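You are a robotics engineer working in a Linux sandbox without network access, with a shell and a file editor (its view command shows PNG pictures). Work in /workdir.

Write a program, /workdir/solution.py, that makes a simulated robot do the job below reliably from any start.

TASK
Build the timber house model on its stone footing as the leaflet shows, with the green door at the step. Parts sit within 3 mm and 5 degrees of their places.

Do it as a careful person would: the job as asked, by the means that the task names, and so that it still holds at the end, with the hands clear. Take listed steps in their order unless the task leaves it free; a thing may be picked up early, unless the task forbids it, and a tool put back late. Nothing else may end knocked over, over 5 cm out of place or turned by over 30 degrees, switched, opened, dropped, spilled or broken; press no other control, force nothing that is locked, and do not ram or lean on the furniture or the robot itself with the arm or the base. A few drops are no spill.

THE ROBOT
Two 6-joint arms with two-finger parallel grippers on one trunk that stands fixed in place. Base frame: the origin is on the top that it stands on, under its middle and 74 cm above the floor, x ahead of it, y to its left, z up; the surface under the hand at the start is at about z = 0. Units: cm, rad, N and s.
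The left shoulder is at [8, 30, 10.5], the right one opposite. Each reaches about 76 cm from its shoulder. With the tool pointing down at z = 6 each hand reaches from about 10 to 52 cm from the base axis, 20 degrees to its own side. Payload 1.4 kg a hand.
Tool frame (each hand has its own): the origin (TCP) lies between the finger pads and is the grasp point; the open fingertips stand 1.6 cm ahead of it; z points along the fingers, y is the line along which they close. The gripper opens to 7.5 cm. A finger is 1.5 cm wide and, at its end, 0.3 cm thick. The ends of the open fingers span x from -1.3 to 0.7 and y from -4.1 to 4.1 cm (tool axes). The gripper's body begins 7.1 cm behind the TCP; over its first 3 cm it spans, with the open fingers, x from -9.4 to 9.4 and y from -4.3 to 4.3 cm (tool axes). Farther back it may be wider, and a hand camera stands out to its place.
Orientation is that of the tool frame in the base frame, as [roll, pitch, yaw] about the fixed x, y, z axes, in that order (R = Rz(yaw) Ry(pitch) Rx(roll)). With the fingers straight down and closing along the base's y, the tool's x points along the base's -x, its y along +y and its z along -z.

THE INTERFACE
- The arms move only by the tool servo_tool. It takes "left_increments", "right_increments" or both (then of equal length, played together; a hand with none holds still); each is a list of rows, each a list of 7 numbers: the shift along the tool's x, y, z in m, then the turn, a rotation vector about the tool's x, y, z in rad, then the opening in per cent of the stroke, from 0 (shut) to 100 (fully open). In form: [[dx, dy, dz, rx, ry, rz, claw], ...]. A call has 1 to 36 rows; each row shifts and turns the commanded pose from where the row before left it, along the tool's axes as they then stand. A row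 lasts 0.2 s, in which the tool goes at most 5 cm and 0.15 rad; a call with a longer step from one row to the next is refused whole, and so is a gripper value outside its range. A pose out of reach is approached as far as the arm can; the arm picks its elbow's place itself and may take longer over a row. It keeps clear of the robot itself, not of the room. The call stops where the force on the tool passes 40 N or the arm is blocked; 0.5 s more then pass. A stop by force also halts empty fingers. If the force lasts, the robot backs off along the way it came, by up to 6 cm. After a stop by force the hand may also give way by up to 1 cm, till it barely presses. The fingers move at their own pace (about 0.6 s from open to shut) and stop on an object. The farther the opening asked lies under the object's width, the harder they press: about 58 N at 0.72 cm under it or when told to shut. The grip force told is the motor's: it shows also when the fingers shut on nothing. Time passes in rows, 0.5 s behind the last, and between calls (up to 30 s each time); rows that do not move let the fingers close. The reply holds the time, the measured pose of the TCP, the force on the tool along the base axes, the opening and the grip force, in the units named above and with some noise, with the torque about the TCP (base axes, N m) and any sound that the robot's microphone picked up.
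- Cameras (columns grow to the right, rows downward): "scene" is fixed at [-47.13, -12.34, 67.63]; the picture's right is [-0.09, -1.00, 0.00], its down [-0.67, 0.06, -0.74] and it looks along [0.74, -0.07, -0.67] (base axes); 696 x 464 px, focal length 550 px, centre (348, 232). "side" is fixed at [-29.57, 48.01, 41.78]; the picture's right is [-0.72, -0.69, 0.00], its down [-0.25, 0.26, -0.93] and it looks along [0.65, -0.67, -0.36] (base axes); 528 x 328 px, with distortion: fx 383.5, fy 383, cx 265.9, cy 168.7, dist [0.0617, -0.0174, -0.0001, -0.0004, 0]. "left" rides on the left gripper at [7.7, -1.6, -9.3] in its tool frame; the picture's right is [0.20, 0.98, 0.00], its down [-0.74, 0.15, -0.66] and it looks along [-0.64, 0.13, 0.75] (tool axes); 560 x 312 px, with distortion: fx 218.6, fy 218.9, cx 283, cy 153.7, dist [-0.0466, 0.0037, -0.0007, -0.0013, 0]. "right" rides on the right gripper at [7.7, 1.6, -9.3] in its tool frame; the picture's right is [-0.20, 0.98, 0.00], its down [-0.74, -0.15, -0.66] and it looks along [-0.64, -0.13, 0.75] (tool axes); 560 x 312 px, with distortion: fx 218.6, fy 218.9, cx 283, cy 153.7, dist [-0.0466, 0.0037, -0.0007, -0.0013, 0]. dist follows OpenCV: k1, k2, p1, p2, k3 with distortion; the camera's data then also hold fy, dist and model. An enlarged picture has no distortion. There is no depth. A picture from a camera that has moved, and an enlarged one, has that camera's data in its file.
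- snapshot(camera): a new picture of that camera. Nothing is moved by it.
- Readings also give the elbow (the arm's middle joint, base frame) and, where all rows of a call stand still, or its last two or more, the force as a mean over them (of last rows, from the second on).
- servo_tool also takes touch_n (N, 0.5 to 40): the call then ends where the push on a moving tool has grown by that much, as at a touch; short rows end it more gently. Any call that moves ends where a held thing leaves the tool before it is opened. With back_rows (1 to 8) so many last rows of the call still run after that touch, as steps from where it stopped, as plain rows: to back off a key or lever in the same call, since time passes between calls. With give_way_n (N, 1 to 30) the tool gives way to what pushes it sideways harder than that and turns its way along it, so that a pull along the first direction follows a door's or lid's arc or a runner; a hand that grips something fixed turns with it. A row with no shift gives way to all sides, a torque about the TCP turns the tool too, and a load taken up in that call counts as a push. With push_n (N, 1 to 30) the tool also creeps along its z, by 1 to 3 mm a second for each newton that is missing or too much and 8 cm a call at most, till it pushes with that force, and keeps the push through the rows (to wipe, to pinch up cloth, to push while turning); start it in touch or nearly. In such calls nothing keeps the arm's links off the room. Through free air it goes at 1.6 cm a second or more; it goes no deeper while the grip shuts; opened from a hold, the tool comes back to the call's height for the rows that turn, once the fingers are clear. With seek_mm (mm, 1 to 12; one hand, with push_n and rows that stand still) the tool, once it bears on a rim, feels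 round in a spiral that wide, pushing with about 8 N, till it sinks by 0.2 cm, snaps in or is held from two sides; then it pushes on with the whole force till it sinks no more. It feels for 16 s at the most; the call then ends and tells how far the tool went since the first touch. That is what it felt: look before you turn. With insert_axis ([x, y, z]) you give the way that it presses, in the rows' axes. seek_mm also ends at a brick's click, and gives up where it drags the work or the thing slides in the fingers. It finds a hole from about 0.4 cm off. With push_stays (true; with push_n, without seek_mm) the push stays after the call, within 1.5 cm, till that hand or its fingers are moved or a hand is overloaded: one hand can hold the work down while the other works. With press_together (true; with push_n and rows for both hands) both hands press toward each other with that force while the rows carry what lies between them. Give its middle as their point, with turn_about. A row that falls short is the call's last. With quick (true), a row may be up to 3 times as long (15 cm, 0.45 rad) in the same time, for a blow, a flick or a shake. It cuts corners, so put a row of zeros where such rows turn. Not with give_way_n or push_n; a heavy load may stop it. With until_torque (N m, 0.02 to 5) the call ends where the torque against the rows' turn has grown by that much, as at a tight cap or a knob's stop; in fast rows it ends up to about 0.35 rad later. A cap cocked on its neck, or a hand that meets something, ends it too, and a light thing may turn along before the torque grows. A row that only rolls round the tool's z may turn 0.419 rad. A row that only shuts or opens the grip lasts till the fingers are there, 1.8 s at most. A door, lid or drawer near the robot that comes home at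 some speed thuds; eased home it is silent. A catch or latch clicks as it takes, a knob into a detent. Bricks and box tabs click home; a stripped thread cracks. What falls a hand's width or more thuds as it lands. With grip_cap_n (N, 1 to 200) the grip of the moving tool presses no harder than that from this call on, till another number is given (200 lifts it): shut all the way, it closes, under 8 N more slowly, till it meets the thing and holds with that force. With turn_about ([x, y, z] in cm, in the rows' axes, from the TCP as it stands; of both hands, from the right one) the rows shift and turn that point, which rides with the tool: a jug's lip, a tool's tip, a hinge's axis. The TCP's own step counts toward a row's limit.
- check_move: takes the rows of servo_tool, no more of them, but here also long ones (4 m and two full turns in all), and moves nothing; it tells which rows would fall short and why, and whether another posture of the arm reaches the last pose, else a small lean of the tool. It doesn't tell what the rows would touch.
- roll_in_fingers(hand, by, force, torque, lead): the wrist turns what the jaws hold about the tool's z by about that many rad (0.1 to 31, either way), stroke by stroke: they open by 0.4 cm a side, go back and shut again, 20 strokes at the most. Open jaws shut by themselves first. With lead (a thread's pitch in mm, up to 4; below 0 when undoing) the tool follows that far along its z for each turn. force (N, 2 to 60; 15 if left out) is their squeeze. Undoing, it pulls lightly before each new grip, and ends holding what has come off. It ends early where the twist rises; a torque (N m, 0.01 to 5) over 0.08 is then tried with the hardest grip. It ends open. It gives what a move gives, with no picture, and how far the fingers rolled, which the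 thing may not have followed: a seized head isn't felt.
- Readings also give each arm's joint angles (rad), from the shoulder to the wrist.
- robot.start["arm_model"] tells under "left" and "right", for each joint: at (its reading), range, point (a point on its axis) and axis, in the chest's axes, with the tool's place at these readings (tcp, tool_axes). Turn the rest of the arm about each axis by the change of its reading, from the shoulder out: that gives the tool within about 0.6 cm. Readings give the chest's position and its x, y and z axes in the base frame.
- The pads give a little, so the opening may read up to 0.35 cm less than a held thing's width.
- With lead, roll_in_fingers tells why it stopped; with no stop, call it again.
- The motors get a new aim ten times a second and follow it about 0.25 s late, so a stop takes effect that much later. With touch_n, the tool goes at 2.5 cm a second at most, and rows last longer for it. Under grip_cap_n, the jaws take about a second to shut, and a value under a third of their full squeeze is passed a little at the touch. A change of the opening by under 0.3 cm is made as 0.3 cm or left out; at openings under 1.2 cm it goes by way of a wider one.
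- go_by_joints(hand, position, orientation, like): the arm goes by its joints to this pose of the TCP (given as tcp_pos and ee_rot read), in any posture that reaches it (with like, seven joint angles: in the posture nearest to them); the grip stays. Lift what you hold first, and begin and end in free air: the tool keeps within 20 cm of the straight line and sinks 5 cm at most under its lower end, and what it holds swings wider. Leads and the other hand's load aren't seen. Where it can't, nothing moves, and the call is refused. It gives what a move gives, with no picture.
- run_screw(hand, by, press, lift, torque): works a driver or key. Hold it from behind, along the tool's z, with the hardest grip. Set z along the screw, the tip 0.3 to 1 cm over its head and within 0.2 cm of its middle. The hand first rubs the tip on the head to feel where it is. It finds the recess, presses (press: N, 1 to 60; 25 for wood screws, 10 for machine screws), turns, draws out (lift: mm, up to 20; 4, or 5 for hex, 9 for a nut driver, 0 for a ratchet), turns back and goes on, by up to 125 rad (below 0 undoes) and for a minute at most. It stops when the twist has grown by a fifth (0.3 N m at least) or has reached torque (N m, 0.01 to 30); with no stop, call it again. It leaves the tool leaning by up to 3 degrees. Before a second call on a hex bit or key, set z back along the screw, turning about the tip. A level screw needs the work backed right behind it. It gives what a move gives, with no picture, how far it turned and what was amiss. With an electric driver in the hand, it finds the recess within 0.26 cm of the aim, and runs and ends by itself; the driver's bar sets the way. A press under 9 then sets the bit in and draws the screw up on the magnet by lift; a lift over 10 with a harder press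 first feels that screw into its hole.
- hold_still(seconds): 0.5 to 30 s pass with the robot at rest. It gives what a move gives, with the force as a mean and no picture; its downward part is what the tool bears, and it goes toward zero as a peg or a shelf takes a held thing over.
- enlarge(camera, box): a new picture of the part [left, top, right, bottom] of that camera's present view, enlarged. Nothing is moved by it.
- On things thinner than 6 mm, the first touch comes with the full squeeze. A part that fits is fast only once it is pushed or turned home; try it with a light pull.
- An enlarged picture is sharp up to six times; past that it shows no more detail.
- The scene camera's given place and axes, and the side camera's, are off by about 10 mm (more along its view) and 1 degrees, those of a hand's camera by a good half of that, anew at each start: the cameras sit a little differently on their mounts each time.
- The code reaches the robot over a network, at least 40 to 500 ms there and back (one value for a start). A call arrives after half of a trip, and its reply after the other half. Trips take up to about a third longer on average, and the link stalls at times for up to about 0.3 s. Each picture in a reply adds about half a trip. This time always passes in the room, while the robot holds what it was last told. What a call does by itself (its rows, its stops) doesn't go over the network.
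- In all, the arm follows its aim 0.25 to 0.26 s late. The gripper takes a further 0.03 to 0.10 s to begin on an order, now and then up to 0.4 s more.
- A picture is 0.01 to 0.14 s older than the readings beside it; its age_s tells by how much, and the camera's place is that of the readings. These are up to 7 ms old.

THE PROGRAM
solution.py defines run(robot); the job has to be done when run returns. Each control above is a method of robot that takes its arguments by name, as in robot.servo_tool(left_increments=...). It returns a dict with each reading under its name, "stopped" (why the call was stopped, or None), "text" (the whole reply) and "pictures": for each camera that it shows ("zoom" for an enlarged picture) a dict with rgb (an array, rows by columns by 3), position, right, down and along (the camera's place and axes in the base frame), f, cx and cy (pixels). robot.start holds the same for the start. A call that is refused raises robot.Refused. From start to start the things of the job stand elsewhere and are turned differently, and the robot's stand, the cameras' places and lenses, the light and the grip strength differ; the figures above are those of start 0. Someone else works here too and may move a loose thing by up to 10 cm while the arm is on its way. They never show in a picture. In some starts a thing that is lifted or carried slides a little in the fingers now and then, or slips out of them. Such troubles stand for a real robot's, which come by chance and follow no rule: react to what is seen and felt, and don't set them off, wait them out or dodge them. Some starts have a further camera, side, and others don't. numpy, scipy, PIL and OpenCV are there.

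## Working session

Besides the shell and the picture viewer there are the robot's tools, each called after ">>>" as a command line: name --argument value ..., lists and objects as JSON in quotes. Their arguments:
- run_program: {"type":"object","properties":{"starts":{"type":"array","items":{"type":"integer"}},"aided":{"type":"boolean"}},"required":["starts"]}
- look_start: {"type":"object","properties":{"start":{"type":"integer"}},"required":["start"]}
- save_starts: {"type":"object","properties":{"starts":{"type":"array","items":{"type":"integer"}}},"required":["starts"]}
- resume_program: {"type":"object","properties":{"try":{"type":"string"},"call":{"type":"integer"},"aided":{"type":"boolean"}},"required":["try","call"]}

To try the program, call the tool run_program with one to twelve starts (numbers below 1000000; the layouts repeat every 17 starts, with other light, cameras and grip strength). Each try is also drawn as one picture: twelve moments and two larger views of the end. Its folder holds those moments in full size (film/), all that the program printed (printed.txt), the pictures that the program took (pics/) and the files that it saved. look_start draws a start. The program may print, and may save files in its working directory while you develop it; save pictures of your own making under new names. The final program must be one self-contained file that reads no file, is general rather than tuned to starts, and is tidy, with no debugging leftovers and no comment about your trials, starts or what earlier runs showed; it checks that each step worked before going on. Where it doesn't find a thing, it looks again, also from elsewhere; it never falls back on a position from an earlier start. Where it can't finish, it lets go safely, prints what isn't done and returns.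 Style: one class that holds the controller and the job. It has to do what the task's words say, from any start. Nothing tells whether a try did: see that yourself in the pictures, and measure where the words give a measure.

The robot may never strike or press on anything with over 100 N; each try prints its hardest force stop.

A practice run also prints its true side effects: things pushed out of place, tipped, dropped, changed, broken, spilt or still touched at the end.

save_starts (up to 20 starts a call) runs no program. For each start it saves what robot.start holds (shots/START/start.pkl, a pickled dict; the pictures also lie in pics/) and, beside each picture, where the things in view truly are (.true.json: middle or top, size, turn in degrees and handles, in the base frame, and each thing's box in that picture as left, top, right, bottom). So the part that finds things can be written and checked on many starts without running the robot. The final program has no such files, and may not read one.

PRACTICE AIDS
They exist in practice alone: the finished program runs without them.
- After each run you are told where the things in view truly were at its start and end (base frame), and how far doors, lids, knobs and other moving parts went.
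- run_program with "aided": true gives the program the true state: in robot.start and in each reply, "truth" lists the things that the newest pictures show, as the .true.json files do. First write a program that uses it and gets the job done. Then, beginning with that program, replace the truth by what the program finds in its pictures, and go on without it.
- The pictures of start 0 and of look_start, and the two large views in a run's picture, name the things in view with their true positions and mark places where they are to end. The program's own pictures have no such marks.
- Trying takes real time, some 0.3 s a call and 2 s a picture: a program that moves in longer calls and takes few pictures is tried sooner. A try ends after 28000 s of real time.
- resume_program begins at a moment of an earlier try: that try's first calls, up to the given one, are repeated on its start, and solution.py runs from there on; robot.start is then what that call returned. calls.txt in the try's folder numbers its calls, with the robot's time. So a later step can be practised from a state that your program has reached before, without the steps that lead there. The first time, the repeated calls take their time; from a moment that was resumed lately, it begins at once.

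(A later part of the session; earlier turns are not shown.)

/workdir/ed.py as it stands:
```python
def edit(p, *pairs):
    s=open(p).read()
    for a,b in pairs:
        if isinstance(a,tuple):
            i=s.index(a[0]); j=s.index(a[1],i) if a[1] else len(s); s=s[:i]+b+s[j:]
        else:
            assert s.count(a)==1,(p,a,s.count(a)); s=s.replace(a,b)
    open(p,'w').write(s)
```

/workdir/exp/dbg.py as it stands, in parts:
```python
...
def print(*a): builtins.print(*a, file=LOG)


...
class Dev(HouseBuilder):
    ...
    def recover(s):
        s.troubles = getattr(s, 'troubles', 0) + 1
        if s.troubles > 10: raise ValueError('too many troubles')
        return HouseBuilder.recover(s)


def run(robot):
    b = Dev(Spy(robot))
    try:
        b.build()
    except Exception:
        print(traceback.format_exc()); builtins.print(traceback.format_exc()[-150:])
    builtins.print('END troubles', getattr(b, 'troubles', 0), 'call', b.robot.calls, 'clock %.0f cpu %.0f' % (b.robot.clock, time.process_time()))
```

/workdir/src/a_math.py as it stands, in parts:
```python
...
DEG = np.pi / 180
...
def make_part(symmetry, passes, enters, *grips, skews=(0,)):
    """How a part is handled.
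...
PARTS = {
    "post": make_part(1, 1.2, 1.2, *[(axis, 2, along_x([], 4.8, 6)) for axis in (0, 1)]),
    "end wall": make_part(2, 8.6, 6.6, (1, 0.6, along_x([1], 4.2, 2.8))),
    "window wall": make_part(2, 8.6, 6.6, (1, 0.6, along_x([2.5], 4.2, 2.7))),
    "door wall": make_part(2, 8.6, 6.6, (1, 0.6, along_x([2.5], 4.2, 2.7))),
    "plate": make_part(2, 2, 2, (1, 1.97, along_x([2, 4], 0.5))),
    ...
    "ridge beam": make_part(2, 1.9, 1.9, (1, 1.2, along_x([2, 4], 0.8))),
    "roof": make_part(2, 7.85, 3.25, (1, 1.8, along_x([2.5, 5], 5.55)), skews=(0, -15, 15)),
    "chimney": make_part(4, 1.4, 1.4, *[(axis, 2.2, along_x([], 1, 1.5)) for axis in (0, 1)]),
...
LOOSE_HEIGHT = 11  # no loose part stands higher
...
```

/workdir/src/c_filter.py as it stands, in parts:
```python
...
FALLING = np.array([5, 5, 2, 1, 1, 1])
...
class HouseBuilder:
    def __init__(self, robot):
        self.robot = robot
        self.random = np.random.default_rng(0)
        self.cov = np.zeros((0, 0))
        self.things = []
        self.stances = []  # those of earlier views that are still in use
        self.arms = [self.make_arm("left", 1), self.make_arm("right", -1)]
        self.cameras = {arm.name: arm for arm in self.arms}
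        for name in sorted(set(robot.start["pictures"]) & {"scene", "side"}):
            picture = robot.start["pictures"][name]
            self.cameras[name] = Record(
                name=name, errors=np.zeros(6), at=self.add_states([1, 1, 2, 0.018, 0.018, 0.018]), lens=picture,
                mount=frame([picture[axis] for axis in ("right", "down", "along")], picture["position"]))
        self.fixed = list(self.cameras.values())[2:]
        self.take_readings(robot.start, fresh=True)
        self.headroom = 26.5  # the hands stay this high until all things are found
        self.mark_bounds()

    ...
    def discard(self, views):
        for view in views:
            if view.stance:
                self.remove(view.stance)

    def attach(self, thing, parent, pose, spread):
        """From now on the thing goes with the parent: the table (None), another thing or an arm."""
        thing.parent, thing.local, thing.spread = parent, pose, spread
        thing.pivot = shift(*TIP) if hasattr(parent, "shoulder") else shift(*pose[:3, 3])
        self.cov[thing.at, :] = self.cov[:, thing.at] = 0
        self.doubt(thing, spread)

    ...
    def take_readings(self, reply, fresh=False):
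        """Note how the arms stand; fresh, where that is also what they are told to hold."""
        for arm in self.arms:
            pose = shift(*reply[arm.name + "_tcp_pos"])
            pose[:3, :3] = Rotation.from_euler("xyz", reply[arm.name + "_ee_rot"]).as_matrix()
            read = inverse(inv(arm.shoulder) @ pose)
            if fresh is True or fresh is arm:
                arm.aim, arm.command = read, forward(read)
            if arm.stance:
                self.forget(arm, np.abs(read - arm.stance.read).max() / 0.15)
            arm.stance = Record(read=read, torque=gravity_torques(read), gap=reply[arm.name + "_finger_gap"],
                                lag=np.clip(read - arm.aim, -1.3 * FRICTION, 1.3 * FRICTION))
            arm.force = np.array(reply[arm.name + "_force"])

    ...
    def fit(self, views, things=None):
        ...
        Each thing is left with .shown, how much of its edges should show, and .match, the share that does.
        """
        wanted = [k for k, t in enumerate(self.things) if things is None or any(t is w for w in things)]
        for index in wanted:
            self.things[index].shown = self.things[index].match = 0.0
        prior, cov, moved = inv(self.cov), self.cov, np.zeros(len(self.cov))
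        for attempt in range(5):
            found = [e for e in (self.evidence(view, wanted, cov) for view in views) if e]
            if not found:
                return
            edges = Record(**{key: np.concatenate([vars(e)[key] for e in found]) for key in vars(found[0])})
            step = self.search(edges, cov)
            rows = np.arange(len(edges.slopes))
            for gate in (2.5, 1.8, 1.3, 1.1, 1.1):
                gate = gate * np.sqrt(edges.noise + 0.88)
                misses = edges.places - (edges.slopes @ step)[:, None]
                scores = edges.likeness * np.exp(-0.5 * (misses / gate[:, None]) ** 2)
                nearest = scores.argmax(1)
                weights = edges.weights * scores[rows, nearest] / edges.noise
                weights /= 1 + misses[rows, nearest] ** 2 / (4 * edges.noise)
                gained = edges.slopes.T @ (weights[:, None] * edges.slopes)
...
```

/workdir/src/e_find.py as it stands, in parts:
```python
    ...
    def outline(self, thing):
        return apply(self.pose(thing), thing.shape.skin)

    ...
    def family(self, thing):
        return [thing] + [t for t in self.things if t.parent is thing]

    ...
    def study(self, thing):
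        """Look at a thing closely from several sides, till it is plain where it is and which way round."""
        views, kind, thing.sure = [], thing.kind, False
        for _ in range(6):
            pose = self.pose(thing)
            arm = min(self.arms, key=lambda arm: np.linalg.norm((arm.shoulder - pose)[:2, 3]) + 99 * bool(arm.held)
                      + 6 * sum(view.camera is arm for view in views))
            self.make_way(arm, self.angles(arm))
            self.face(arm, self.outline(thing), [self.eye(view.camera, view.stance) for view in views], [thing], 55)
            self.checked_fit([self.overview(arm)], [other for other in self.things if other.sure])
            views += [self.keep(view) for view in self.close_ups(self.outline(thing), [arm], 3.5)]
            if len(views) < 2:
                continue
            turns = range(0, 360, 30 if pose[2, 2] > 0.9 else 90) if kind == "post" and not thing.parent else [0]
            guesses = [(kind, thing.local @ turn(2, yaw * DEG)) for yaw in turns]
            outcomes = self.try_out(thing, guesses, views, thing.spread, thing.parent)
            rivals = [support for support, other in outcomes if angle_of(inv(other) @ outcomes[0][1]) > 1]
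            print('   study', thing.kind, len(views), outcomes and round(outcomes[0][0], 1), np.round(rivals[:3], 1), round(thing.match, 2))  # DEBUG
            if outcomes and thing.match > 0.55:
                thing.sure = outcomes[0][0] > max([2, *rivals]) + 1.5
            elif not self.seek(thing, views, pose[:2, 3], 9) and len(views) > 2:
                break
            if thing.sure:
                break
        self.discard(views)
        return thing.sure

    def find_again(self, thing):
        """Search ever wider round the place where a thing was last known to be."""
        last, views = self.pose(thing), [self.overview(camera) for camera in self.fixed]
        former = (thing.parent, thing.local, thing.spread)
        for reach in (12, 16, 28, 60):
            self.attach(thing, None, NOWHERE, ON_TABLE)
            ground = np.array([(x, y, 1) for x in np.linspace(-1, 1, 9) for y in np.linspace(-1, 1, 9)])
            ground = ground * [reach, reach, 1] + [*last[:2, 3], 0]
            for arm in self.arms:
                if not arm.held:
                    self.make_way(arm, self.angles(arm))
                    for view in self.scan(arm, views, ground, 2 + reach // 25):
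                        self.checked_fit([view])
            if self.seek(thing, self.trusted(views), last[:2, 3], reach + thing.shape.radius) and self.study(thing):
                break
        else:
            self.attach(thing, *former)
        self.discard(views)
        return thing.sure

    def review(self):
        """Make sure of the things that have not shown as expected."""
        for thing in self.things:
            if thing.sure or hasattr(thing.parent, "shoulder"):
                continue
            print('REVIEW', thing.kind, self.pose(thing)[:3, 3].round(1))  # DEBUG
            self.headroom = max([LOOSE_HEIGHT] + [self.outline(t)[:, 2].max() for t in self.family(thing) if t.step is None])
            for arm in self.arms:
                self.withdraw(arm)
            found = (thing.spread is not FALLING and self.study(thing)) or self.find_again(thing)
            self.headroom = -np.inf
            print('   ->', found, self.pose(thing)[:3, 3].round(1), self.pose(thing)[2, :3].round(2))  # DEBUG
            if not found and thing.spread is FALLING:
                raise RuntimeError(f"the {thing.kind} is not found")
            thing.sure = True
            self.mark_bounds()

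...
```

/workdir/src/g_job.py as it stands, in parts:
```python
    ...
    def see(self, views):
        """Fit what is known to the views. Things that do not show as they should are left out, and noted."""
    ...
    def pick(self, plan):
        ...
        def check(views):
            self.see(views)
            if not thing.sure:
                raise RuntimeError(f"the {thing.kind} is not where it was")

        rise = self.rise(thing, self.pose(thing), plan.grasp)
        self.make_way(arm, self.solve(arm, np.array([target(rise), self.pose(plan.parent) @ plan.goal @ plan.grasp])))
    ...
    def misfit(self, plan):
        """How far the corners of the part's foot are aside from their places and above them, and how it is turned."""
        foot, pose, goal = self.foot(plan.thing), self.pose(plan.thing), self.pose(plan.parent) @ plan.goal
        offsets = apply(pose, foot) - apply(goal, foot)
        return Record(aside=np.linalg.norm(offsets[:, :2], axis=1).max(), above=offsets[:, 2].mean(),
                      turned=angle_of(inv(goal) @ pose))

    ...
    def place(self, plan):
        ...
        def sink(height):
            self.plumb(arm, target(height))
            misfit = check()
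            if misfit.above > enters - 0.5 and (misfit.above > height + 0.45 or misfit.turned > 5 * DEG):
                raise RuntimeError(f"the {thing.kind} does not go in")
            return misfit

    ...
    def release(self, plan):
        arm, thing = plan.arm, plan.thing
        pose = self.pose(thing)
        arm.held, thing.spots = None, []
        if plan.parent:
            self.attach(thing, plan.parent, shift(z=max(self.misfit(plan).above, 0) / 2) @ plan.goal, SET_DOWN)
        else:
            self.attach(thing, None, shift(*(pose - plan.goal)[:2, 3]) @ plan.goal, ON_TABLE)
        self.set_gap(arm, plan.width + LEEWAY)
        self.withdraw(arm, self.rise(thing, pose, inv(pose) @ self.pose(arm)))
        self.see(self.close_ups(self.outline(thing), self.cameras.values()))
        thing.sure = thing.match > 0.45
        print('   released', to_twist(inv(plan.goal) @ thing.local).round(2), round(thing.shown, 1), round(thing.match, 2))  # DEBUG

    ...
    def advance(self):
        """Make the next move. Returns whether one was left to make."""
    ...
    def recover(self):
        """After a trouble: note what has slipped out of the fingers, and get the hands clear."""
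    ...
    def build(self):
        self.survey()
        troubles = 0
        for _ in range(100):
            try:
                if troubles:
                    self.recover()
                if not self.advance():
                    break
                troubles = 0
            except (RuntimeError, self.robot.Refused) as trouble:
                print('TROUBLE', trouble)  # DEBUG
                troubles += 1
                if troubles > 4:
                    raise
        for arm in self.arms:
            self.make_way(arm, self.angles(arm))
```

```bash
cd /workdir && python3 - <<'E'
from ed import edit
edit('src/a_math.py',('make_part(2, 7.85, 3.25,','make_part(2, 7.85, 2.9,'))
edit('src/g_job.py',
 ("        thing.sure = thing.match > 0.45\n","        thing.sure = thing.sure and thing.match > 0.45\n"),
 ('''            self.see(views)
            if not thing.sure:
''','''            self.see(views)
            print('   hover', round(thing.shown, 1), round(thing.match, 2))  # DEBUG
            if not thing.sure or (thing.shown > 4 and thing.match < 0.3 - 0.1 * self.troubles):
                thing.sure = False
'''),
 ('''            if misfit.above > enters - 0.5 and (misfit.above > height + 0.45 or misfit.turned > 5 * DEG):
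''','''            stuck = misfit.above > height + 0.45 or misfit.turned > 5 * DEG
            if stuck and (misfit.above > enters - 0.5 or self.troubles < 2):
'''),
 (('        troubles = 0\n        for _ in range(100)','        for arm in self.arms:\n            self.make_way'),'''        for _ in range(100):
            try:
                if self.troubles:
                    self.recover()
                if not self.advance():
                    break
                self.troubles = 0
            except (RuntimeError, self.robot.Refused) as trouble:
                print('TROUBLE', trouble)  # DEBUG
                self.troubles += 1
                if self.troubles > 5:
                    raise
'''))
edit('src/c_filter.py',("        self.things = []\n","        self.things = []\n        self.troubles = 0  # since the last move that went well\n"))
edit('src/e_find.py',
 ("            self.headroom = max([LOOSE_HEIGHT] + [self.outline(t)[:, 2].max() for t in self.family(thing) if t.step is None])\n",
  "            former = (thing.parent, thing.local, thing.spread)\n            tops = [self.outline(member)[:, 2].max() for member in self.family(thing) if thing.kind not in PARTS]\n            self.headroom = max([LOOSE_HEIGHT, *tops])\n"),
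 ("        former = (thing.parent, thing.local, thing.spread)\n        for reach","        for reach"),
 ('''                break
        else:
            self.attach(thing, *former)
        self.discard(views)''','''                break
        self.discard(views)'''),
 ('''            if not found and thing.spread is FALLING:
                raise RuntimeError(f"the {thing.kind} is not found")
''','''            if not found:
                self.attach(thing, *former)
                if thing.spread is FALLING:
                    raise RuntimeError(f"the {thing.kind} is not found")
'''))
edit('exp/dbg.py',("""        s.troubles = getattr(s, 'troubles', 0) + 1
        if s.troubles > 10:""","""        s.total = getattr(s, 'total', 0) + 1
        if s.total > 10:"""),("getattr(b, 'troubles', 0)","getattr(b, 'total', 0)"))
E
./mk; cat /tmp/p1.py
```

```text
from dev import *
def world(n):
    b=HouseBuilder(Record(start=start_of(n)))
    W=layout(n); W.sort(key=lambda w:w[0]!='footing')
    for k,T in W: b.add_thing(k,T)
    if n%17==14: b.add_thing('chimney',shift(56,-46))
    if n%17==0: b.add_thing('post',shift(-7.4,-19.5)@turn(2,-59*DEG)@fallen_rests('post')[0])
    b.headroom=-np.inf; b.mark_bounds(); return b
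if __name__=='__main__':
  for n in map(int,sys.argv[1:]):
    b=world(n); out=[]; t=time.time()
    for kind,place in STEPS:
        free=[t for t in b.of_kind(kind) if t.goal is None]
        if not free: out.append('??'); continue
        for k in range(4):
            try: p=b.choose(free,place)
            except RuntimeError: out.append(kind[:2]+' NONE'); th=free[0]; break
            th=p.thing; out.append('%s %s %.1f t%.0f'%(kind[:2] if p.parent else kind[:2].upper()+str(p.goal[:2,3].round(0)),p.arm.name[0],p.worth,np.arccos(-(b.pose(th)@p.grasp)[2,2])/DEG))
            if p.parent: break
            b.attach(th,None,p.goal,ON_TABLE)
        b.attach(th,b.things[0],place,ON_TABLE); th.goal=place
    print(n,[k for k in b.missing()],'|'.join(out),'%.0fs'%(time.time()-t))
```

>>> run_program --starts '[3,17,14,15,2,8]' --aided true

```text
start 3: the program ran to its end; ended at 1645 s after 939 calls; force stops 0; side effects: none; picture: runs/018_start3/film.png
truly, at the start (base frame, cm): stone footing middle [35.0, 16.6, 1.3], turned -105.0 degrees; corner post middle [21.8, 31.1, 4.9], turned -75.0 degrees; corner post middle [25.2, 37.7, 4.9], turned -28.0 degrees; corner post middle [19.0, 46.4, 4.9], turned -94.0 degrees; corner post middle [21.9, 50.6, 4.9], turned -1.0 degrees; window wall middle [34.6, 38.4, 3.9], turned -7.0 degrees; end wall middle [33.9, 32.9, 3.9], turned -7.0 degrees; end wall middle [35.2, 43.9, 3.9], turned -7.0 degrees; door wall middle [35.8, 49.3, 3.9], turned -7.0 degrees; wall plate middle [9.1, 5.7, 0.5], turned -85.0 degrees; wall plate middle [16.8, -3.2, 0.5], turned -92.0 degrees; gable middle [39.4, -2.2, 2.3], turned -83.0 degrees; gable middle [41.4, -8.7, 2.3], turned -99.0 degrees; ridge beam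 middle [28.6, -7.8, 2.6], turned -94.0 degrees; roof middle [41.6, -24.7, 3.2], turned -112.0 degrees; chimney middle [23.7, -13.4, 1.5], turned -56.0 degrees
truly, at the end (base frame, cm): stone footing middle [35.0, 16.6, 1.3], turned -105.0 degrees; corner post middle [32.8, 23.5, 5.7], turned -105.0 degrees; corner post middle [29.6, 11.9, 5.7], turned -15.0 degrees; corner post middle [40.5, 21.4, 5.7], turned 165.0 degrees; corner post middle [37.3, 9.8, 5.7], turned 73.0 degrees; window wall middle [38.9, 15.6, 5.3], turned -105.0 degrees; end wall middle [36.6, 22.4, 5.3], turned -15.0 degrees; end wall middle [33.5, 10.9, 5.3], turned -15.0 degrees; door wall middle [31.3, 17.7, 5.3], turned -105.0 degrees; wall plate middle [38.9, 15.5, 9.1], turned 75.0 degrees; wall plate middle [31.1, 17.7, 9.1], turned 75.0 degrees; gable middle [36.6, 22.5, 11.9], turned -106.0 degrees; gable middle [33.4, 10.9, 11.9], turned -106.0 degrees; ridge beam middle [35.0, 16.6, 15.0], turned -105.0 degrees; roof middle [35.0, 16.7, 13.0], turned -105.0 degrees; chimney middle [35.0, 16.7, 17.7], turned -15.0 degrees
END troubles 2 call 939 clock 1645 cpu 528

start 17: the program ran to its end; ended at 441 s after 181 calls; force stops 0; side effects: none; picture: runs/018_start17/film.png
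truly, at the start (base frame, cm): stone footing middle [26.8, -14.1, 1.3], turned -40.0 degrees; corner post middle [10.8, -15.2, 4.9], turned -28.0 degrees; corner post middle [-7.4, -19.5, 1.0], turned -59.0 degrees; corner post middle [7.3, -8.6, 4.9], turned -19.0 degrees; corner post middle [-8.7, -7.5, 4.9], turned 81.0 degrees; window wall middle [10.4, 6.6, 3.9], turned 48.0 degrees; end wall middle [14.5, 3.0, 3.9], turned 48.0 degrees; end wall middle [6.3, 10.3, 3.9], turned 48.0 degrees; door wall middle [2.2, 13.9, 3.9], turned 48.0 degrees; wall plate middle [28.9, -37.5, 0.5], turned -29.0 degrees; wall plate middle [21.3, -38.1, 0.5], turned -46.0 degrees; gable middle [43.3, -21.4, 2.3], turned -50.0 degrees; gable middle [48.3, -27.3, 2.3], turned -39.0 degrees; ridge beam middle [40.3, -34.9, 2.6], turned -48.0 degrees; roof middle [67.1, -28.9, 3.2], turned -39.0 degrees; chimney middle [44.1, -47.4, 1.5], turned -79.0 degrees
truly, at the end (base frame, cm): stone footing middle [26.8, -14.1, 1.3], turned -40.0 degrees; corner post middle [33.9, -14.8, 5.7], turned 140.0 degrees; corner post middle [-7.4, -19.5, 1.0], turned -59.0 degrees; corner post middle [24.7, -7.2, 5.7], turned -130.0 degrees; corner post middle [-8.7, -7.5, 4.9], turned 81.0 degrees; window wall middle [10.4, 6.6, 3.9], turned 48.0 degrees; end wall middle [14.5, 3.0, 3.9], turned 48.0 degrees; end wall middle [6.3, 10.3, 3.9], turned 48.0 degrees; door wall middle [2.2, 13.9, 3.9], turned 48.0 degrees; wall plate middle [28.9, -37.5, 0.5], turned -29.0 degrees; wall plate middle [21.3, -38.1, 0.5], turned -46.0 degrees; gable middle [43.3, -21.4, 2.3], turned -50.0 degrees; gable middle [48.3, -27.3, 2.3], turned -39.0 degrees; ridge beam middle [40.3, -34.9, 2.6], turned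 -48.0 degrees; roof middle [67.1, -28.9, 3.2], turned -39.0 degrees; chimney middle [44.1, -47.4, 1.5], turned -79.0 degrees

  File "solution.py", line 1029, in travel
    raise RuntimeError(f"the {arm.name} arm has no free way")
RuntimeError: the right arm has no free way

END troubles 5 call 181 clock 440 cpu 170

start 14: the program ran to its end; ended at 1081 s after 479 calls; force stops 0; side effects: house wall end0 is still touched; picture: runs/018_start14/film.png
truly, at the start (base frame, cm): stone footing middle [30.2, -13.0, 1.3], turned -36.0 degrees; corner post middle [12.1, -19.0, 4.9], turned -56.0 degrees; corner post middle [2.4, -9.2, 4.9], turned 13.0 degrees; corner post middle [1.1, -17.6, 4.9], turned -6.0 degrees; corner post middle [-2.0, -12.1, 4.9], turned 65.0 degrees; window wall middle [11.9, 4.6, 3.9], turned 38.0 degrees; end wall middle [15.4, 0.3, 3.9], turned 38.0 degrees; end wall middle [8.5, 8.9, 3.9], turned 38.0 degrees; door wall middle [5.1, 13.2, 3.9], turned 38.0 degrees; wall plate middle [26.5, -46.3, 0.5], turned -10.0 degrees; wall plate middle [29.3, -34.2, 0.5], turned -34.0 degrees; gable middle [42.9, -22.4, 2.3], turned -58.0 degrees; gable middle [48.7, -28.7, 2.3], turned -48.0 degrees; ridge beam middle [42.9, -36.8, 2.6], turned -45.0 degrees; roof middle [66.8, -29.8, 3.2], turned -49.0 degrees; house leaflet middle [48.7, 0.1, 13.3], turned -47.0 degrees
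truly, at the end (base frame, cm): stone footing middle [30.2, -13.0, 1.3], turned -36.0 degrees; corner post middle [27.7, -6.2, 5.7], turned -126.0 degrees; corner post middle [37.5, -13.3, 5.7], turned 144.0 degrees; corner post middle [23.1, -12.7, 5.7], turned -127.0 degrees; corner post middle [32.7, -19.8, 5.7], turned 54.0 degrees; window wall middle [32.6, -9.8, 5.3], turned 144.0 degrees; end wall middle [25.4, -9.5, 11.9], turned 54.0 degrees; end wall middle [8.5, 8.9, 3.9], turned 38.0 degrees; door wall middle [5.1, 13.2, 3.9], turned 38.0 degrees; wall plate middle [26.5, -46.3, 0.5], turned -10.0 degrees; wall plate middle [29.3, -34.2, 0.5], turned -34.0 degrees; gable middle [42.9, -22.4, 2.3], turned -58.0 degrees; gable middle [48.7, -28.7, 2.3], turned -48.0 degrees; ridge beam middle [42.9, -36.8, 2.6], turned -45.0 degrees; roof middle [66.8, -29.8, 3.2], turned -49.0 degrees; wall holder middle [10.2, 6.7, 1.1], turned -52.0 degrees
^^^^^^^
  File "solution.py", line 1713, in sink
    raise RuntimeError(f"the {thing.kind} does not go in")
RuntimeError: the end wall does not go in

END troubles 5 call 479 clock 1079 cpu 239

start 15: the program ran to its end; ended at 1635 s after 907 calls; force stops 0; side effects: none; picture: runs/018_start15/film.png
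truly, at the start (base frame, cm): stone footing middle [40.3, -2.6, 1.3], turned -90.0 degrees; corner post middle [21.6, 13.8, 4.9], turned -104.0 degrees; corner post middle [22.9, 18.8, 4.9], turned 31.0 degrees; corner post middle [13.1, 18.6, 4.9], turned -112.0 degrees; corner post middle [18.9, 32.2, 4.9], turned 7.0 degrees; window wall middle [40.9, 20.2, 3.9], turned -13.0 degrees; end wall middle [39.7, 14.9, 3.9], turned -13.0 degrees; end wall middle [42.2, 25.6, 3.9], turned -13.0 degrees; door wall middle [43.5, 30.9, 3.9], turned -13.0 degrees; wall plate middle [20.0, -18.7, 0.5], turned -97.0 degrees; wall plate middle [24.7, -28.0, 0.5], turned -90.0 degrees; gable middle [39.3, -21.8, 2.3], turned -81.0 degrees; gable middle [39.1, -28.2, 2.3], turned -94.0 degrees; ridge beam middle [30.0, -26.1, 2.6], turned -88.0 degrees; roof middle [45.1, -41.4, 3.2], turned -78.0 degrees; chimney middle [30.9, -38.2, 1.5], turned -111.0 degrees
truly, at the end (base frame, cm): stone footing middle [40.3, -2.6, 1.3], turned -90.0 degrees; corner post middle [44.3, 3.5, 5.7], turned -180.0 degrees; corner post middle [36.2, 3.4, 5.7], turned -90.0 degrees; corner post middle [36.3, -8.6, 5.7], turned 0.0 degrees; window wall middle [44.3, -2.5, 5.3], turned -90.0 degrees; end wall middle [40.3, 3.5, 5.3], turned 0.0 degrees; end wall middle [40.3, -8.6, 5.3], turned -179.0 degrees; door wall middle [36.3, -2.6, 5.3], turned -90.0 degrees; wall plate middle [44.2, -2.5, 9.1], turned 90.0 degrees; wall plate middle [36.3, -2.6, 9.1], turned -90.0 degrees; gable middle [40.3, -8.5, 11.9], turned -90.0 degrees; gable middle [40.2, 3.5, 11.9], turned -90.0 degrees; ridge beam middle [40.2, -2.6, 15.0], turned -90.0 degrees; roof middle [40.2, -2.5, 13.0], turned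 90.0 degrees; chimney middle [40.2, -2.6, 17.7], turned -180.0 degrees; wall holder middle [41.6, 22.9, 1.1], turned -103.0 degrees
END troubles 0 call 907 clock 1635 cpu 388

start 2: the program ran to its end; ended at 524 s after 271 calls; force stops 0; side effects: none; picture: runs/018_start2/film.png
truly, at the start (base frame, cm): stone footing middle [33.0, 16.0, 1.3], turned -82.0 degrees; corner post middle [22.2, 29.7, 4.9], turned -108.0 degrees; corner post middle [16.7, 28.9, 4.9], turned 38.0 degrees; corner post middle [17.4, 39.3, 4.9], turned -73.0 degrees; corner post middle [20.2, 48.8, 4.9], turned -23.0 degrees; window wall middle [39.9, 42.8, 3.9], turned 6.0 degrees; end wall middle [40.6, 37.3, 3.9], turned 6.0 degrees; end wall middle [39.3, 48.3, 3.9], turned 6.0 degrees; door wall middle [38.7, 53.7, 3.9], turned 6.0 degrees; wall plate middle [12.5, 5.4, 0.5], turned -95.0 degrees; wall plate middle [19.2, -2.4, 0.5], turned -88.0 degrees; gable middle [40.8, -0.4, 2.3], turned -87.0 degrees; gable middle [41.4, -6.6, 2.3], turned -89.0 degrees; ridge beam middle [31.5, -12.8, 2.6], turned -77.0 degrees; roof middle [49.6, -20.4, 3.2], turned -123.0 degrees; chimney middle [35.1, -26.0, 1.5], turned -111.0 degrees
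truly, at the end (base frame, cm): stone footing middle [33.0, 16.0, 1.3], turned -82.0 degrees; corner post middle [28.2, 21.4, 5.7], turned -83.0 degrees; corner post middle [16.7, 28.9, 4.9], turned 38.0 degrees; corner post middle [37.8, 10.5, 5.7], turned 97.0 degrees; corner post middle [36.2, 22.5, 5.7], turned -173.0 degrees; window wall middle [39.9, 42.8, 3.9], turned 6.0 degrees; end wall middle [40.6, 37.3, 3.9], turned 6.0 degrees; end wall middle [39.3, 48.3, 3.9], turned 6.0 degrees; door wall middle [38.7, 53.7, 3.9], turned 6.0 degrees; wall plate middle [12.5, 5.4, 0.5], turned -95.0 degrees; wall plate middle [19.2, -2.4, 0.5], turned -88.0 degrees; gable middle [40.8, -0.4, 2.3], turned -87.0 degrees; gable middle [41.4, -6.6, 2.3], turned -89.0 degrees; ridge beam middle [31.5, -12.8, 2.6], turned -77.0 degrees; roof middle [49.6, -20.4, 3.2], turned -123.0 degrees; chimney middle [35.1, -26.0, 1.5], turned -111.0 degrees
^
Refused: row 1 steps farther than a row can; nothing moved

END troubles 5 call 265 clock 524 cpu 167

start 8: the program ran to its end; ended at 1537 s after 906 calls; force stops 0; side effects: none; picture: runs/018_start8/film.png
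truly, at the start (base frame, cm): stone footing middle [37.2, 15.1, 1.3], turned -85.0 degrees; corner post middle [34.5, 34.0, 4.9], turned -72.0 degrees; corner post middle [20.2, 27.1, 4.9], turned 6.0 degrees; corner post middle [20.3, 35.4, 4.9], turned -111.0 degrees; corner post middle [14.6, 39.4, 4.9], turned 16.0 degrees; window wall middle [44.0, 38.6, 3.9], turned 4.0 degrees; end wall middle [44.4, 33.2, 3.9], turned 4.0 degrees; end wall middle [43.6, 44.1, 3.9], turned 4.0 degrees; door wall middle [43.2, 49.6, 3.9], turned 4.0 degrees; wall plate middle [19.1, -0.8, 0.5], turned -81.0 degrees; wall plate middle [24.5, -6.6, 0.5], turned -95.0 degrees; gable middle [40.1, 0.6, 2.3], turned -96.0 degrees; gable middle [38.8, -8.1, 2.3], turned -56.0 degrees; ridge beam middle [29.6, -8.6, 2.6], turned -100.0 degrees; roof middle [41.6, -22.6, 3.2], turned -88.0 degrees; chimney middle [22.4, -22.0, 1.5], turned -110.0 degrees
truly, at the end (base frame, cm): stone footing middle [37.2, 15.1, 1.3], turned -85.0 degrees; corner post middle [41.7, 9.5, 5.7], turned 94.0 degrees; corner post middle [33.7, 8.8, 5.7], turned 5.0 degrees; corner post middle [40.7, 21.5, 5.7], turned -175.0 degrees; corner post middle [32.7, 20.8, 5.7], turned -85.0 degrees; window wall middle [41.3, 15.6, 5.3], turned -85.0 degrees; end wall middle [36.7, 21.2, 5.3], turned 4.0 degrees; end wall middle [37.7, 9.2, 5.3], turned 5.0 degrees; door wall middle [33.2, 14.9, 5.3], turned -85.0 degrees; wall plate middle [41.2, 15.5, 9.1], turned 95.0 degrees; wall plate middle [33.2, 14.9, 9.1], turned -85.0 degrees; gable middle [36.7, 21.1, 11.9], turned -85.0 degrees; gable middle [37.7, 9.2, 11.9], turned -85.0 degrees; ridge beam middle [37.2, 15.2, 15.0], turned -85.0 degrees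; roof middle [37.2, 15.2, 13.0], turned -85.0 degrees; chimney middle [37.2, 15.2, 17.7], turned 4.0 degrees
END troubles 0 call 906 clock 1537 cpu 484
```

```bash
cd /workdir
for r in 3 17 14 15 2 8; do echo "#### $r"; ./lg 018_start$r | grep -E "TROUBLE|REVIEW|->|STOPPED|SOUND" | cut -c1-220; done
```

```text
#### 3
REVIEW leaflet [58.5 21.3  0. ] 
   -> True [59.  21.3  0. ] [-0.  0.  1.] 
REVIEW rack [35.6 41.4 -0. ] 
   -> True [35.6 41.4 -0. ] [-0. -0.  1.] 
REVIEW rack [35.6 41.4 -0. ] 
   -> True [35.6 41.3 -0. ] [-0. -0.  1.] 
REVIEW rack [35.6 41.3 -0. ] 
   -> True [35.7 41.3 -0. ] [-0. -0.  1.] 
REVIEW rack [35.6 41.4 -0. ] 
   -> True [35.4 41.3 -0. ] [-0.  0.  1.] 
REVIEW door wall [36.1 49.3  0.6] 
   -> True [36.4 49.3  0.6] [-0. -0.  1.] 
TROUBLE the door wall is not where it was 
REVIEW door wall [36.5 49.3  0.6] 
   -> True [36.5 49.3  0.6] [-0.   -0.01  1.  ] 
REVIEW post [41.2 21.6  0.8] 
   -> True [41.2 21.6  0.8] [0. 0. 1.] 
REVIEW leaflet [58.5 21.3  0. ] 
   -> True [58.7 21.1  0. ] [0. 0. 1.] 
REVIEW post [41.1 21.6  0.8] 
   -> True [41.1 21.6  0.8] [ 0. -0.  1.] 
TROUBLE the roof is not where it was 
REVIEW roof [ 42.1 -24.4   0. ] 
   -> True [ 42.  -24.2   0. ] [ 0. -0.  1.] 
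REVIEW leaflet [58.5 21.2  0. ] 
   -> True [58.5 21.3  0. ] [0. 0. 1.] 
#### 17
REVIEW leaflet [49.4  0.5  0. ] 
   -> True [49.4  0.4  0. ] [-0.  0.  1.] 
TROUBLE the right arm has no free way 
TROUBLE the right arm has no free way 
TROUBLE the right arm has no free way 
TROUBLE the right arm has no free way 
TROUBLE the right arm has no free way 
TROUBLE the right arm has no free way 
#### 14
REVIEW leaflet [48.   0.5  0. ] 
   -> True [47.8  0.5  0. ] [-0.  0.  1.] 
REVIEW leaflet [47.9  0.5  0. ] 
   -> True [47.9  0.4  0. ] [-0.  0.  1.] 
REVIEW rack [ 9.7  7.3 -0. ] 
   -> True [ 9.7  7.2 -0. ] [-0. -0.  1.] 
TROUBLE the end wall does not go in 
TROUBLE the end wall does not go in 
TROUBLE the end wall does not go in 
TROUBLE the end wall does not go in 
TROUBLE the end wall does not go in 
TROUBLE the end wall does not go in 
#### 15
REVIEW leaflet [60.5 -7.5  0. ] 
   -> True [60.5 -7.8  0. ] [-0.  0.  1.] 
REVIEW leaflet [60.4 -7.5  0. ] 
   -> True [60.5 -7.6  0. ] [-0.  0.  1.] 
REVIEW rack [41.8 23.  -0. ] 
   -> True [41.8 23.1 -0. ] [-0.  0.  1.] 
REVIEW rack [41.8 23.  -0. ] 
   -> True [41.7 23.  -0. ] [-0.  0.  1.] 
REVIEW rack [41.8 23.  -0. ] 
   -> True [41.7 22.9 -0. ] [-0.  0.  1.] 
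REVIEW rack [41.8 23.  -0. ] 
   -> True [41.7 23.1 -0. ] [-0.  0.  1.] 
REVIEW rack [41.6 23.1 -0. ] 
   -> True [41.8 23.  -0. ] [-0.  0.  1.] 
REVIEW rack [41.6 23.1 -0. ] 
   -> True [41.9 23.1 -0. ] [-0.  0.  1.] 
#### 2
REVIEW leaflet [59.1 17.2  0. ] 
   -> True [59.  17.2  0. ] [-0.  0.  1.] 
REVIEW leaflet [59.2 17.1  0. ] 
   -> True [59.2 17.1  0. ] [-0.  0.  1.] 
TROUBLE row 2 steps farther than a row can; nothing moved 
TROUBLE row 1 steps farther than a row can; nothing moved 
TROUBLE row 1 steps farther than a row can; nothing moved 
TROUBLE row 1 steps farther than a row can; nothing moved 
TROUBLE row 1 steps farther than a row can; nothing moved 
TROUBLE row 1 steps farther than a row can; nothing moved 
#### 8
REVIEW leaflet [60.2 14.2  0. ] 
   -> True [60.  14.2  0. ] [-0.  0.  1.] 
REVIEW rack [43.3 41.1 -0. ] 
   -> True [43.2 41.1 -0. ] [ 0. -0.  1.] 
REVIEW post [40.2 21.3  0.8] 
   -> True [40.2 21.3  0.8] [0. 0. 1.] 
REVIEW rack [43.3 41.2 -0. ] 
   -> True [43.1 41.  -0. ] [ 0. -0.  1.] 
REVIEW rack [43.2 41.  -0. ] 
   -> True [43.3 41.1 -0. ] [ 0. -0.  1.] 
REVIEW rack [43.3 41.1 -0. ] 
   -> True [43.3 41.1 -0. ] [ 0. -0.  1.] 
REVIEW rack [43.2 40.9 -0. ] 
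   -> True [43.3 41.  -0. ] [ 0. -0.  1.] 
REVIEW rack [43.3 41.1 -0. ] 
   -> True [43.2 40.9 -0. ] [ 0. -0.  1.] 
REVIEW rack [43.4 41.1 -0. ] 
   -> True [43.1 41.  -0. ] [ 0. -0.  1.] 
```

```bash
cd /workdir && cat runs/018_start*/log.txt | grep -E "^ +doubt" | grep -o "('[a-z ]*', [0-9]*, [-0-9.]*)" | awk -F"'" '{print $2}' | sort | uniq -c; for r in 3 14; do ./lg 018_start$r | grep -E "PLAN|follow|doubt|TROUB" | cut -c1-150 | head -90; done
```

```text
     12 chimney
      5 door wall
      9 end wall
      2 gable
     27 leaflet
      3 plate
     11 post
     28 rack
     17 roof
     20 window wall
PLAN 15 post pick left 7.6 [19.6 46.6 -0. ] direct 
PLAN 15 post place left 3.7 [19.5 46.6  5.2] direct 
   doubt [('leaflet', 17, 0.08)] [d10 c88] err [-0.09  0.01  0.08] yaw 0 tilt 0.4/0
   doubt [('leaflet', 15, 0.05)] 
   doubt [('leaflet', 14, 0.11)] 
   doubt [('leaflet', 13, 0.09)] 
   doubt [('leaflet', 16, 0.16)] 
PLAN 14 post pick left 7.0 [22.5 50.9 -0. ] direct 
PLAN 14 post place left 2.9 [22.5 50.7  6.7] direct 
PLAN 13 post pick left 7.9 [22.5 31.3  0. ] direct 
PLAN 13 post place left 3.9 [22.5 31.4  5.5] direct 
PLAN 12 post pick left 8.0 [25.9 37.9  0. ] direct 
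PLAN 12 post place left 3.9 [25.9 37.9  6.5] direct 
   doubt [('post', 19, 0.67)] 
   follow 4.3 (np.float64(4.6), array([-0.02,  0.  ,  0.  ,  0.  ,  0.  ,  0.  ])) [d40] err [ 0.06 -0.03 -0.01] yaw -0 tilt 0.8/1
PLAN 11 window wall pick left 6.2 [35.2 38.6  0.6] direct 
   doubt [('rack', 11, -0.04)] 
   doubt [('rack', 11, -0.06)] 
   doubt [('window wall', 61, 0.65)] 
   follow 12.3 (np.float64(12.7), array([-0.06,  0.03, -0.03, -0.  , -0.  , -0.  ])) [d51] err [-0.06  0.    0.05] yaw 1 tilt 0.1/0
PLAN 11 window wall place left 2.4 [22.3 44.5 28.3] direct 
   doubt [('window wall', 69, 0.69)] 
   follow 16.2 (np.float64(15.9), array([ 0.  , -0.  , -0.01, -0.  ,  0.  ,  0.  ])) [d59] err [ 0.05 -0.08  0.04] yaw -0 tilt 0.4/0
   doubt [('window wall', 42, 0.67)] 
   follow 9.5 (np.float64(10.1), array([ 0.  ,  0.01, -0.05,  0.  , -0.01, -0.  ])) [d61] err [ 0.01 -0.04 -0.02] yaw -0 tilt 0.4/0
PLAN 10 end wall pick left 7.5 [34.6 33.2  0.6] direct 
   doubt [('rack', 18, 0.16)] 
   doubt [('rack', 19, 0.18)] 
PLAN 10 end wall place left 3.8 [24.  46.1 29.3] direct 
   doubt [('rack', 43, 0.25)] 
   doubt [('rack', 40, 0.25), ('end wall', 27, 0.69)] 
   follow 6.6 (np.float64(6.7), array([-0.  , -0.  , -0.  ,  0.  ,  0.  , -0.01])) [d74] err [-0.01 -0.04  0.  ] yaw 0 tilt 0.2/0
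   doubt [('end wall', 21, 0.49)] 
   follow 0.9 (np.float64(5.7), array([ 0.14, -0.  ,  0.29,  0.  , -0.01, -0.01])) [d76] err [-0.03 -0.04 -0.34] yaw 0 tilt 0.4/0
PLAN 9 end wall pick left 7.4 [36.  44.   0.6] direct 
   doubt [('rack', 25, 0.2)] 
   doubt [('rack', 75, 0.28)] 
PLAN 9 end wall place left 3.6 [24.  46.1 29.2] direct 
   doubt [('end wall', 43, 0.7)] 
   follow 10.5 (np.float64(10.7), array([ 0.02,  0.  ,  0.01, -0.  , -0.  ,  0.  ])) [d89] err [-0.   -0.01  0.03] yaw -0 tilt 0.3/0
   doubt [('door wall', 22, 0.14), ('end wall', 37, 0.7)] 
   follow 9.3 (np.float64(8.9), array([-0.  , -0.  , -0.01, -0.  ,  0.  ,  0.  ])) [d91] err [-0.02  0.    0.01] yaw -0 tilt 0.4/0
   doubt [('door wall', 18, 0.07), ('end wall', 32, 0.64)] 
   follow 6.3 (np.float64(6.9), array([-0.  , -0.01,  0.  , -0.  ,  0.  ,  0.  ])) [d93] err [-0.04 -0.01  0.01] yaw -0 tilt 0.3/0
   doubt [('end wall', 19, 0.4)] 
   follow -0.9 (np.float64(4.8), array([ 0.14, -0.01,  0.3 ,  0.  , -0.01,  0.  ])) [d95] err [-0.02 -0.01 -0.34] yaw -0 tilt 0.3/0
   doubt [('door wall', 10, 0.02)] 
PLAN 8 door wall pick left 6.9 [36.4 49.3  0.6] direct 
   doubt [('door wall', 19, 0.07)] 
TROUBLE the door wall is not where it was 
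PLAN 8 door wall pick left 6.9 [36.5 49.3  0.6] direct 
PLAN 8 door wall place left 3.0 [36.5 49.6  4.6] direct 
PLAN 7 plate pick left 7.0 [9.7 6.1 0. ] direct 
PLAN 7 plate place left 3.1 [9.9 6.1 3.2] direct 
   doubt [('plate', 62, 0.65)] 
   follow 12.3 (np.float64(12.6), array([-0.01,  0.  ,  0.01, -0.  ,  0.  , -0.  ])) [d121] err [-0.02 -0.   -0.01] yaw -0 tilt 0.3/1
   doubt [('plate', 40, 0.67)] 
   follow 8.8 (np.float64(9.0), array([-0.01,  0.01, -0.  ,  0.  , -0.  , -0.  ])) [d123] err [-0.07  0.03  0.01] yaw -0 tilt 0.1/1
PLAN 6 plate pick left 7.3 [17.5 -2.9 -0. ] direct 
PLAN 6 plate place left 3.5 [17.5 -2.8  3. ] direct 
PLAN 5 gable pick left 7.4 [40.  -1.9 -0. ] direct 
PLAN 5 gable place left 3.0 [40.  -1.7  3.6] direct 
PLAN 4 gable pick left 6.9 [42.  -8.4 -0. ] direct 
PLAN 4 gable place left 3.7 [42.1 -8.4  3.8] direct 
   doubt [('post', 10, 0.07), ('gable', 29, 0.7)] 
   follow 7.2 (np.float64(7.6), array([ 0.01, -0.01, -0.05, -0.01,  0.  , -0.  ])) [d151] err [-0.04 -0.04  0.  ] yaw 0 tilt 1.6/1
PLAN 3 ridge beam pick right 6.8 [29.2 -7.5 -0. ] direct 
   doubt [('leaflet', 15, 0.12)] 
PLAN 3 ridge beam place right 3.3 [ 29.3 -29.7  32.6] direct 
   doubt [('post', 11, 0.09)] 
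PLAN 2 roof pick right 5.8 [ 42.1 -24.5   0. ] direct 
TROUBLE the roof is not where it was 
PLAN 2 roof pick right 5.8 [ 42.  -24.2   0. ] direct 
   doubt [('leaflet', 12, 0.07)] 
   doubt [('roof', 56, 0.68)] 
   follow 12.7 (np.float64(14.6), array([-0.07,  0.04, -0.05, -0.  ,  0.  , -0.01])) [d177] err [0.04 0.03 0.07] yaw 1 tilt 1.2/1
PLAN 2 roof place right 2.7 [ 28.2 -29.9  27.7] direct 
   doubt [('roof', 82, 0.68)] [d179 c846] err [-0.03 -0.04 -0.01] yaw 1 tilt 2.0/2
   follow 19.3 (np.float64(20.1), array([-0.03,  0.01, -0.01,  0.  , -0.  , -0.  ])) [d180] err [-0.   -0.05  0.02] yaw 1 tilt 1.8/2
   doubt [('roof', 91, 0.59)] 
   follow 12.3 (np.float64(18.1), array([-0.04,  0.01,  0.02, -0.01,  0.  ,  0.  ])) [d182] err [0.03 0.01 0.09] yaw 0 tilt 0.5/1
   doubt [('roof', 101, 0.58)] 
   follow 13.3 (np.float64(13.5), array([ 0.01, -0.  ,  0.  ,  0.  , -0.  , -0.  ])) [d184] err [ 0.02 -0.05  0.04] yaw 0 tilt 0.1/1
   doubt [('roof', 101, 0.57)] 
   follow 12.6 (np.float64(13.6), array([-0.01, -0.01,  0.01,  0.  ,  0.  , -0.  ])) [d186] err [ 0.   -0.01 -0.01] yaw 1 tilt 0.1/1
   doubt [('roof', 98, 0.58)] 
   follow 12.9 (np.float64(11.6), array([ 0.03,  0.01, -0.02,  0.  , -0.  , -0.  ])) [d188] err [ 0.05 -0.01 -0.03] yaw 1 tilt 0.1/1
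   doubt [('roof', 97, 0.56)] 
   follow 11.0 (np.float64(15.8), array([ 0.01, -0.03, -0.  , -0.01,  0.  ,  0.01])) [d190] err [-0.05  0.03 -0.02] yaw -0 tilt 0.7/1
   doubt [('roof', 103, 0.57)] 
PLAN 15 post pick right 7.9 [ 11.5 -18.4   0. ] direct 
PLAN 15 post place right 3.9 [ 11.5 -18.4   6.7] direct 
   doubt [('leaflet', 13, 0.04)] [d12 c98] err [-0.02  0.03  0.04] yaw -0 tilt 0.4/0
   doubt [('leaflet', 10, -0.04)] 
   doubt [('leaflet', 10, -0.03)] 
   doubt [('leaflet', 13, 0.08)] 
PLAN 14 post pick right 8.0 [ 1.9 -8.6  0. ] direct 
PLAN 14 post place right 3.8 [ 2.  -8.5  6.7] direct 
   doubt [('leaflet', 15, 0.15)] 
PLAN 13 post pick right 8.0 [  0.6 -17.1   0. ] direct 
PLAN 13 post place right 3.9 [  0.6 -17.1   5.3] direct 
PLAN 12 post pick right 7.9 [ -2.5 -11.6   0. ] direct 
   doubt [('post', 39, 0.68)] 
   follow 9.1 (np.float64(10.5), array([ 0.03, -0.03, -0.11, -0.01, -0.01,  0.  ])) [d42] err [0.07 0.03 0.  ] yaw -0 tilt 0.3/1
PLAN 12 post place right 3.9 [ -2.4 -11.6   6.4] direct 
   doubt [('post', 24, 0.68)] 
   follow 5.4 (np.float64(5.2), array([ 0.01,  0.  ,  0.01, -0.  , -0.  ,  0.  ])) [d44] err [-0.01 -0.    0.  ] yaw -0 tilt 0.4/1
PLAN 11 window wall pick left 7.5 [11.4  5.1  0.6] direct 
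   doubt [('rack', 39, 0.23)] 
PLAN 11 window wall place left 3.6 [30.  30.4 29.1] direct 
   doubt [('window wall', 56, 0.69)] [d56 c301] err [-0.01 -0.04  0.03] yaw -0 tilt 0.2/0
   follow 13.5 (np.float64(13.5), array([ 0.01,  0.  ,  0.04, -0.  ,  0.  , -0.  ])) [d57] err [-0.02 -0.   -0.02] yaw -0 tilt 0.1/0
   doubt [('window wall', 55, 0.68)] 
   follow 12.7 (np.float64(13.5), array([ 0.  ,  0.  ,  0.02,  0.  ,  0.  , -0.  ])) [d60] err [-0.06  0.04  0.  ] yaw 0 tilt 0.2/0
   doubt [('window wall', 53, 0.69)] 
   follow 12.8 (np.float64(13.0), array([ 0.  ,  0.  , -0.01,  0.  , -0.  , -0.  ])) [d62] err [0.02 0.01 0.01] yaw 0 tilt 0.1/0
   doubt [('window wall', 51, 0.67)] 
   follow 11.0 (np.float64(11.5), array([ 0.01,  0.  , -0.01, -0.  , -0.  ,  0.  ])) [d64] err [-0.04  0.03 -0.04] yaw 0 tilt 0.0/0
   doubt [('window wall', 33, 0.64)] 
   follow 6.2 (np.float64(6.1), array([ 0.03,  0.02,  0.01,  0.  ,  0.  , -0.  ])) [d66] err [ 0.01  0.02 -0.04] yaw 0 tilt 0.5/1
PLAN 10 end wall pick right 7.6 [14.8  0.8  0.6] direct 
PLAN 10 end wall place right 3.7 [14.8  0.6  4.6] direct 
TROUBLE the end wall does not go in 
PLAN 10 end wall place right 3.6 [24.7 -9.1 12.5] direct 
TROUBLE the end wall does not go in 
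PLAN 10 end wall place right 3.6 [24.7 -9.1 12.5] direct 
TROUBLE the end wall does not go in 
PLAN 10 end wall place right 3.6 [24.7 -9.1 12.4] direct 
TROUBLE the end wall does not go in 
PLAN 10 end wall place right 3.6 [24.8 -9.1 12.4] direct 
TROUBLE the end wall does not go in 
PLAN 10 end wall place right 3.7 [24.8 -9.1 12.4] direct 
TROUBLE the end wall does not go in 
```

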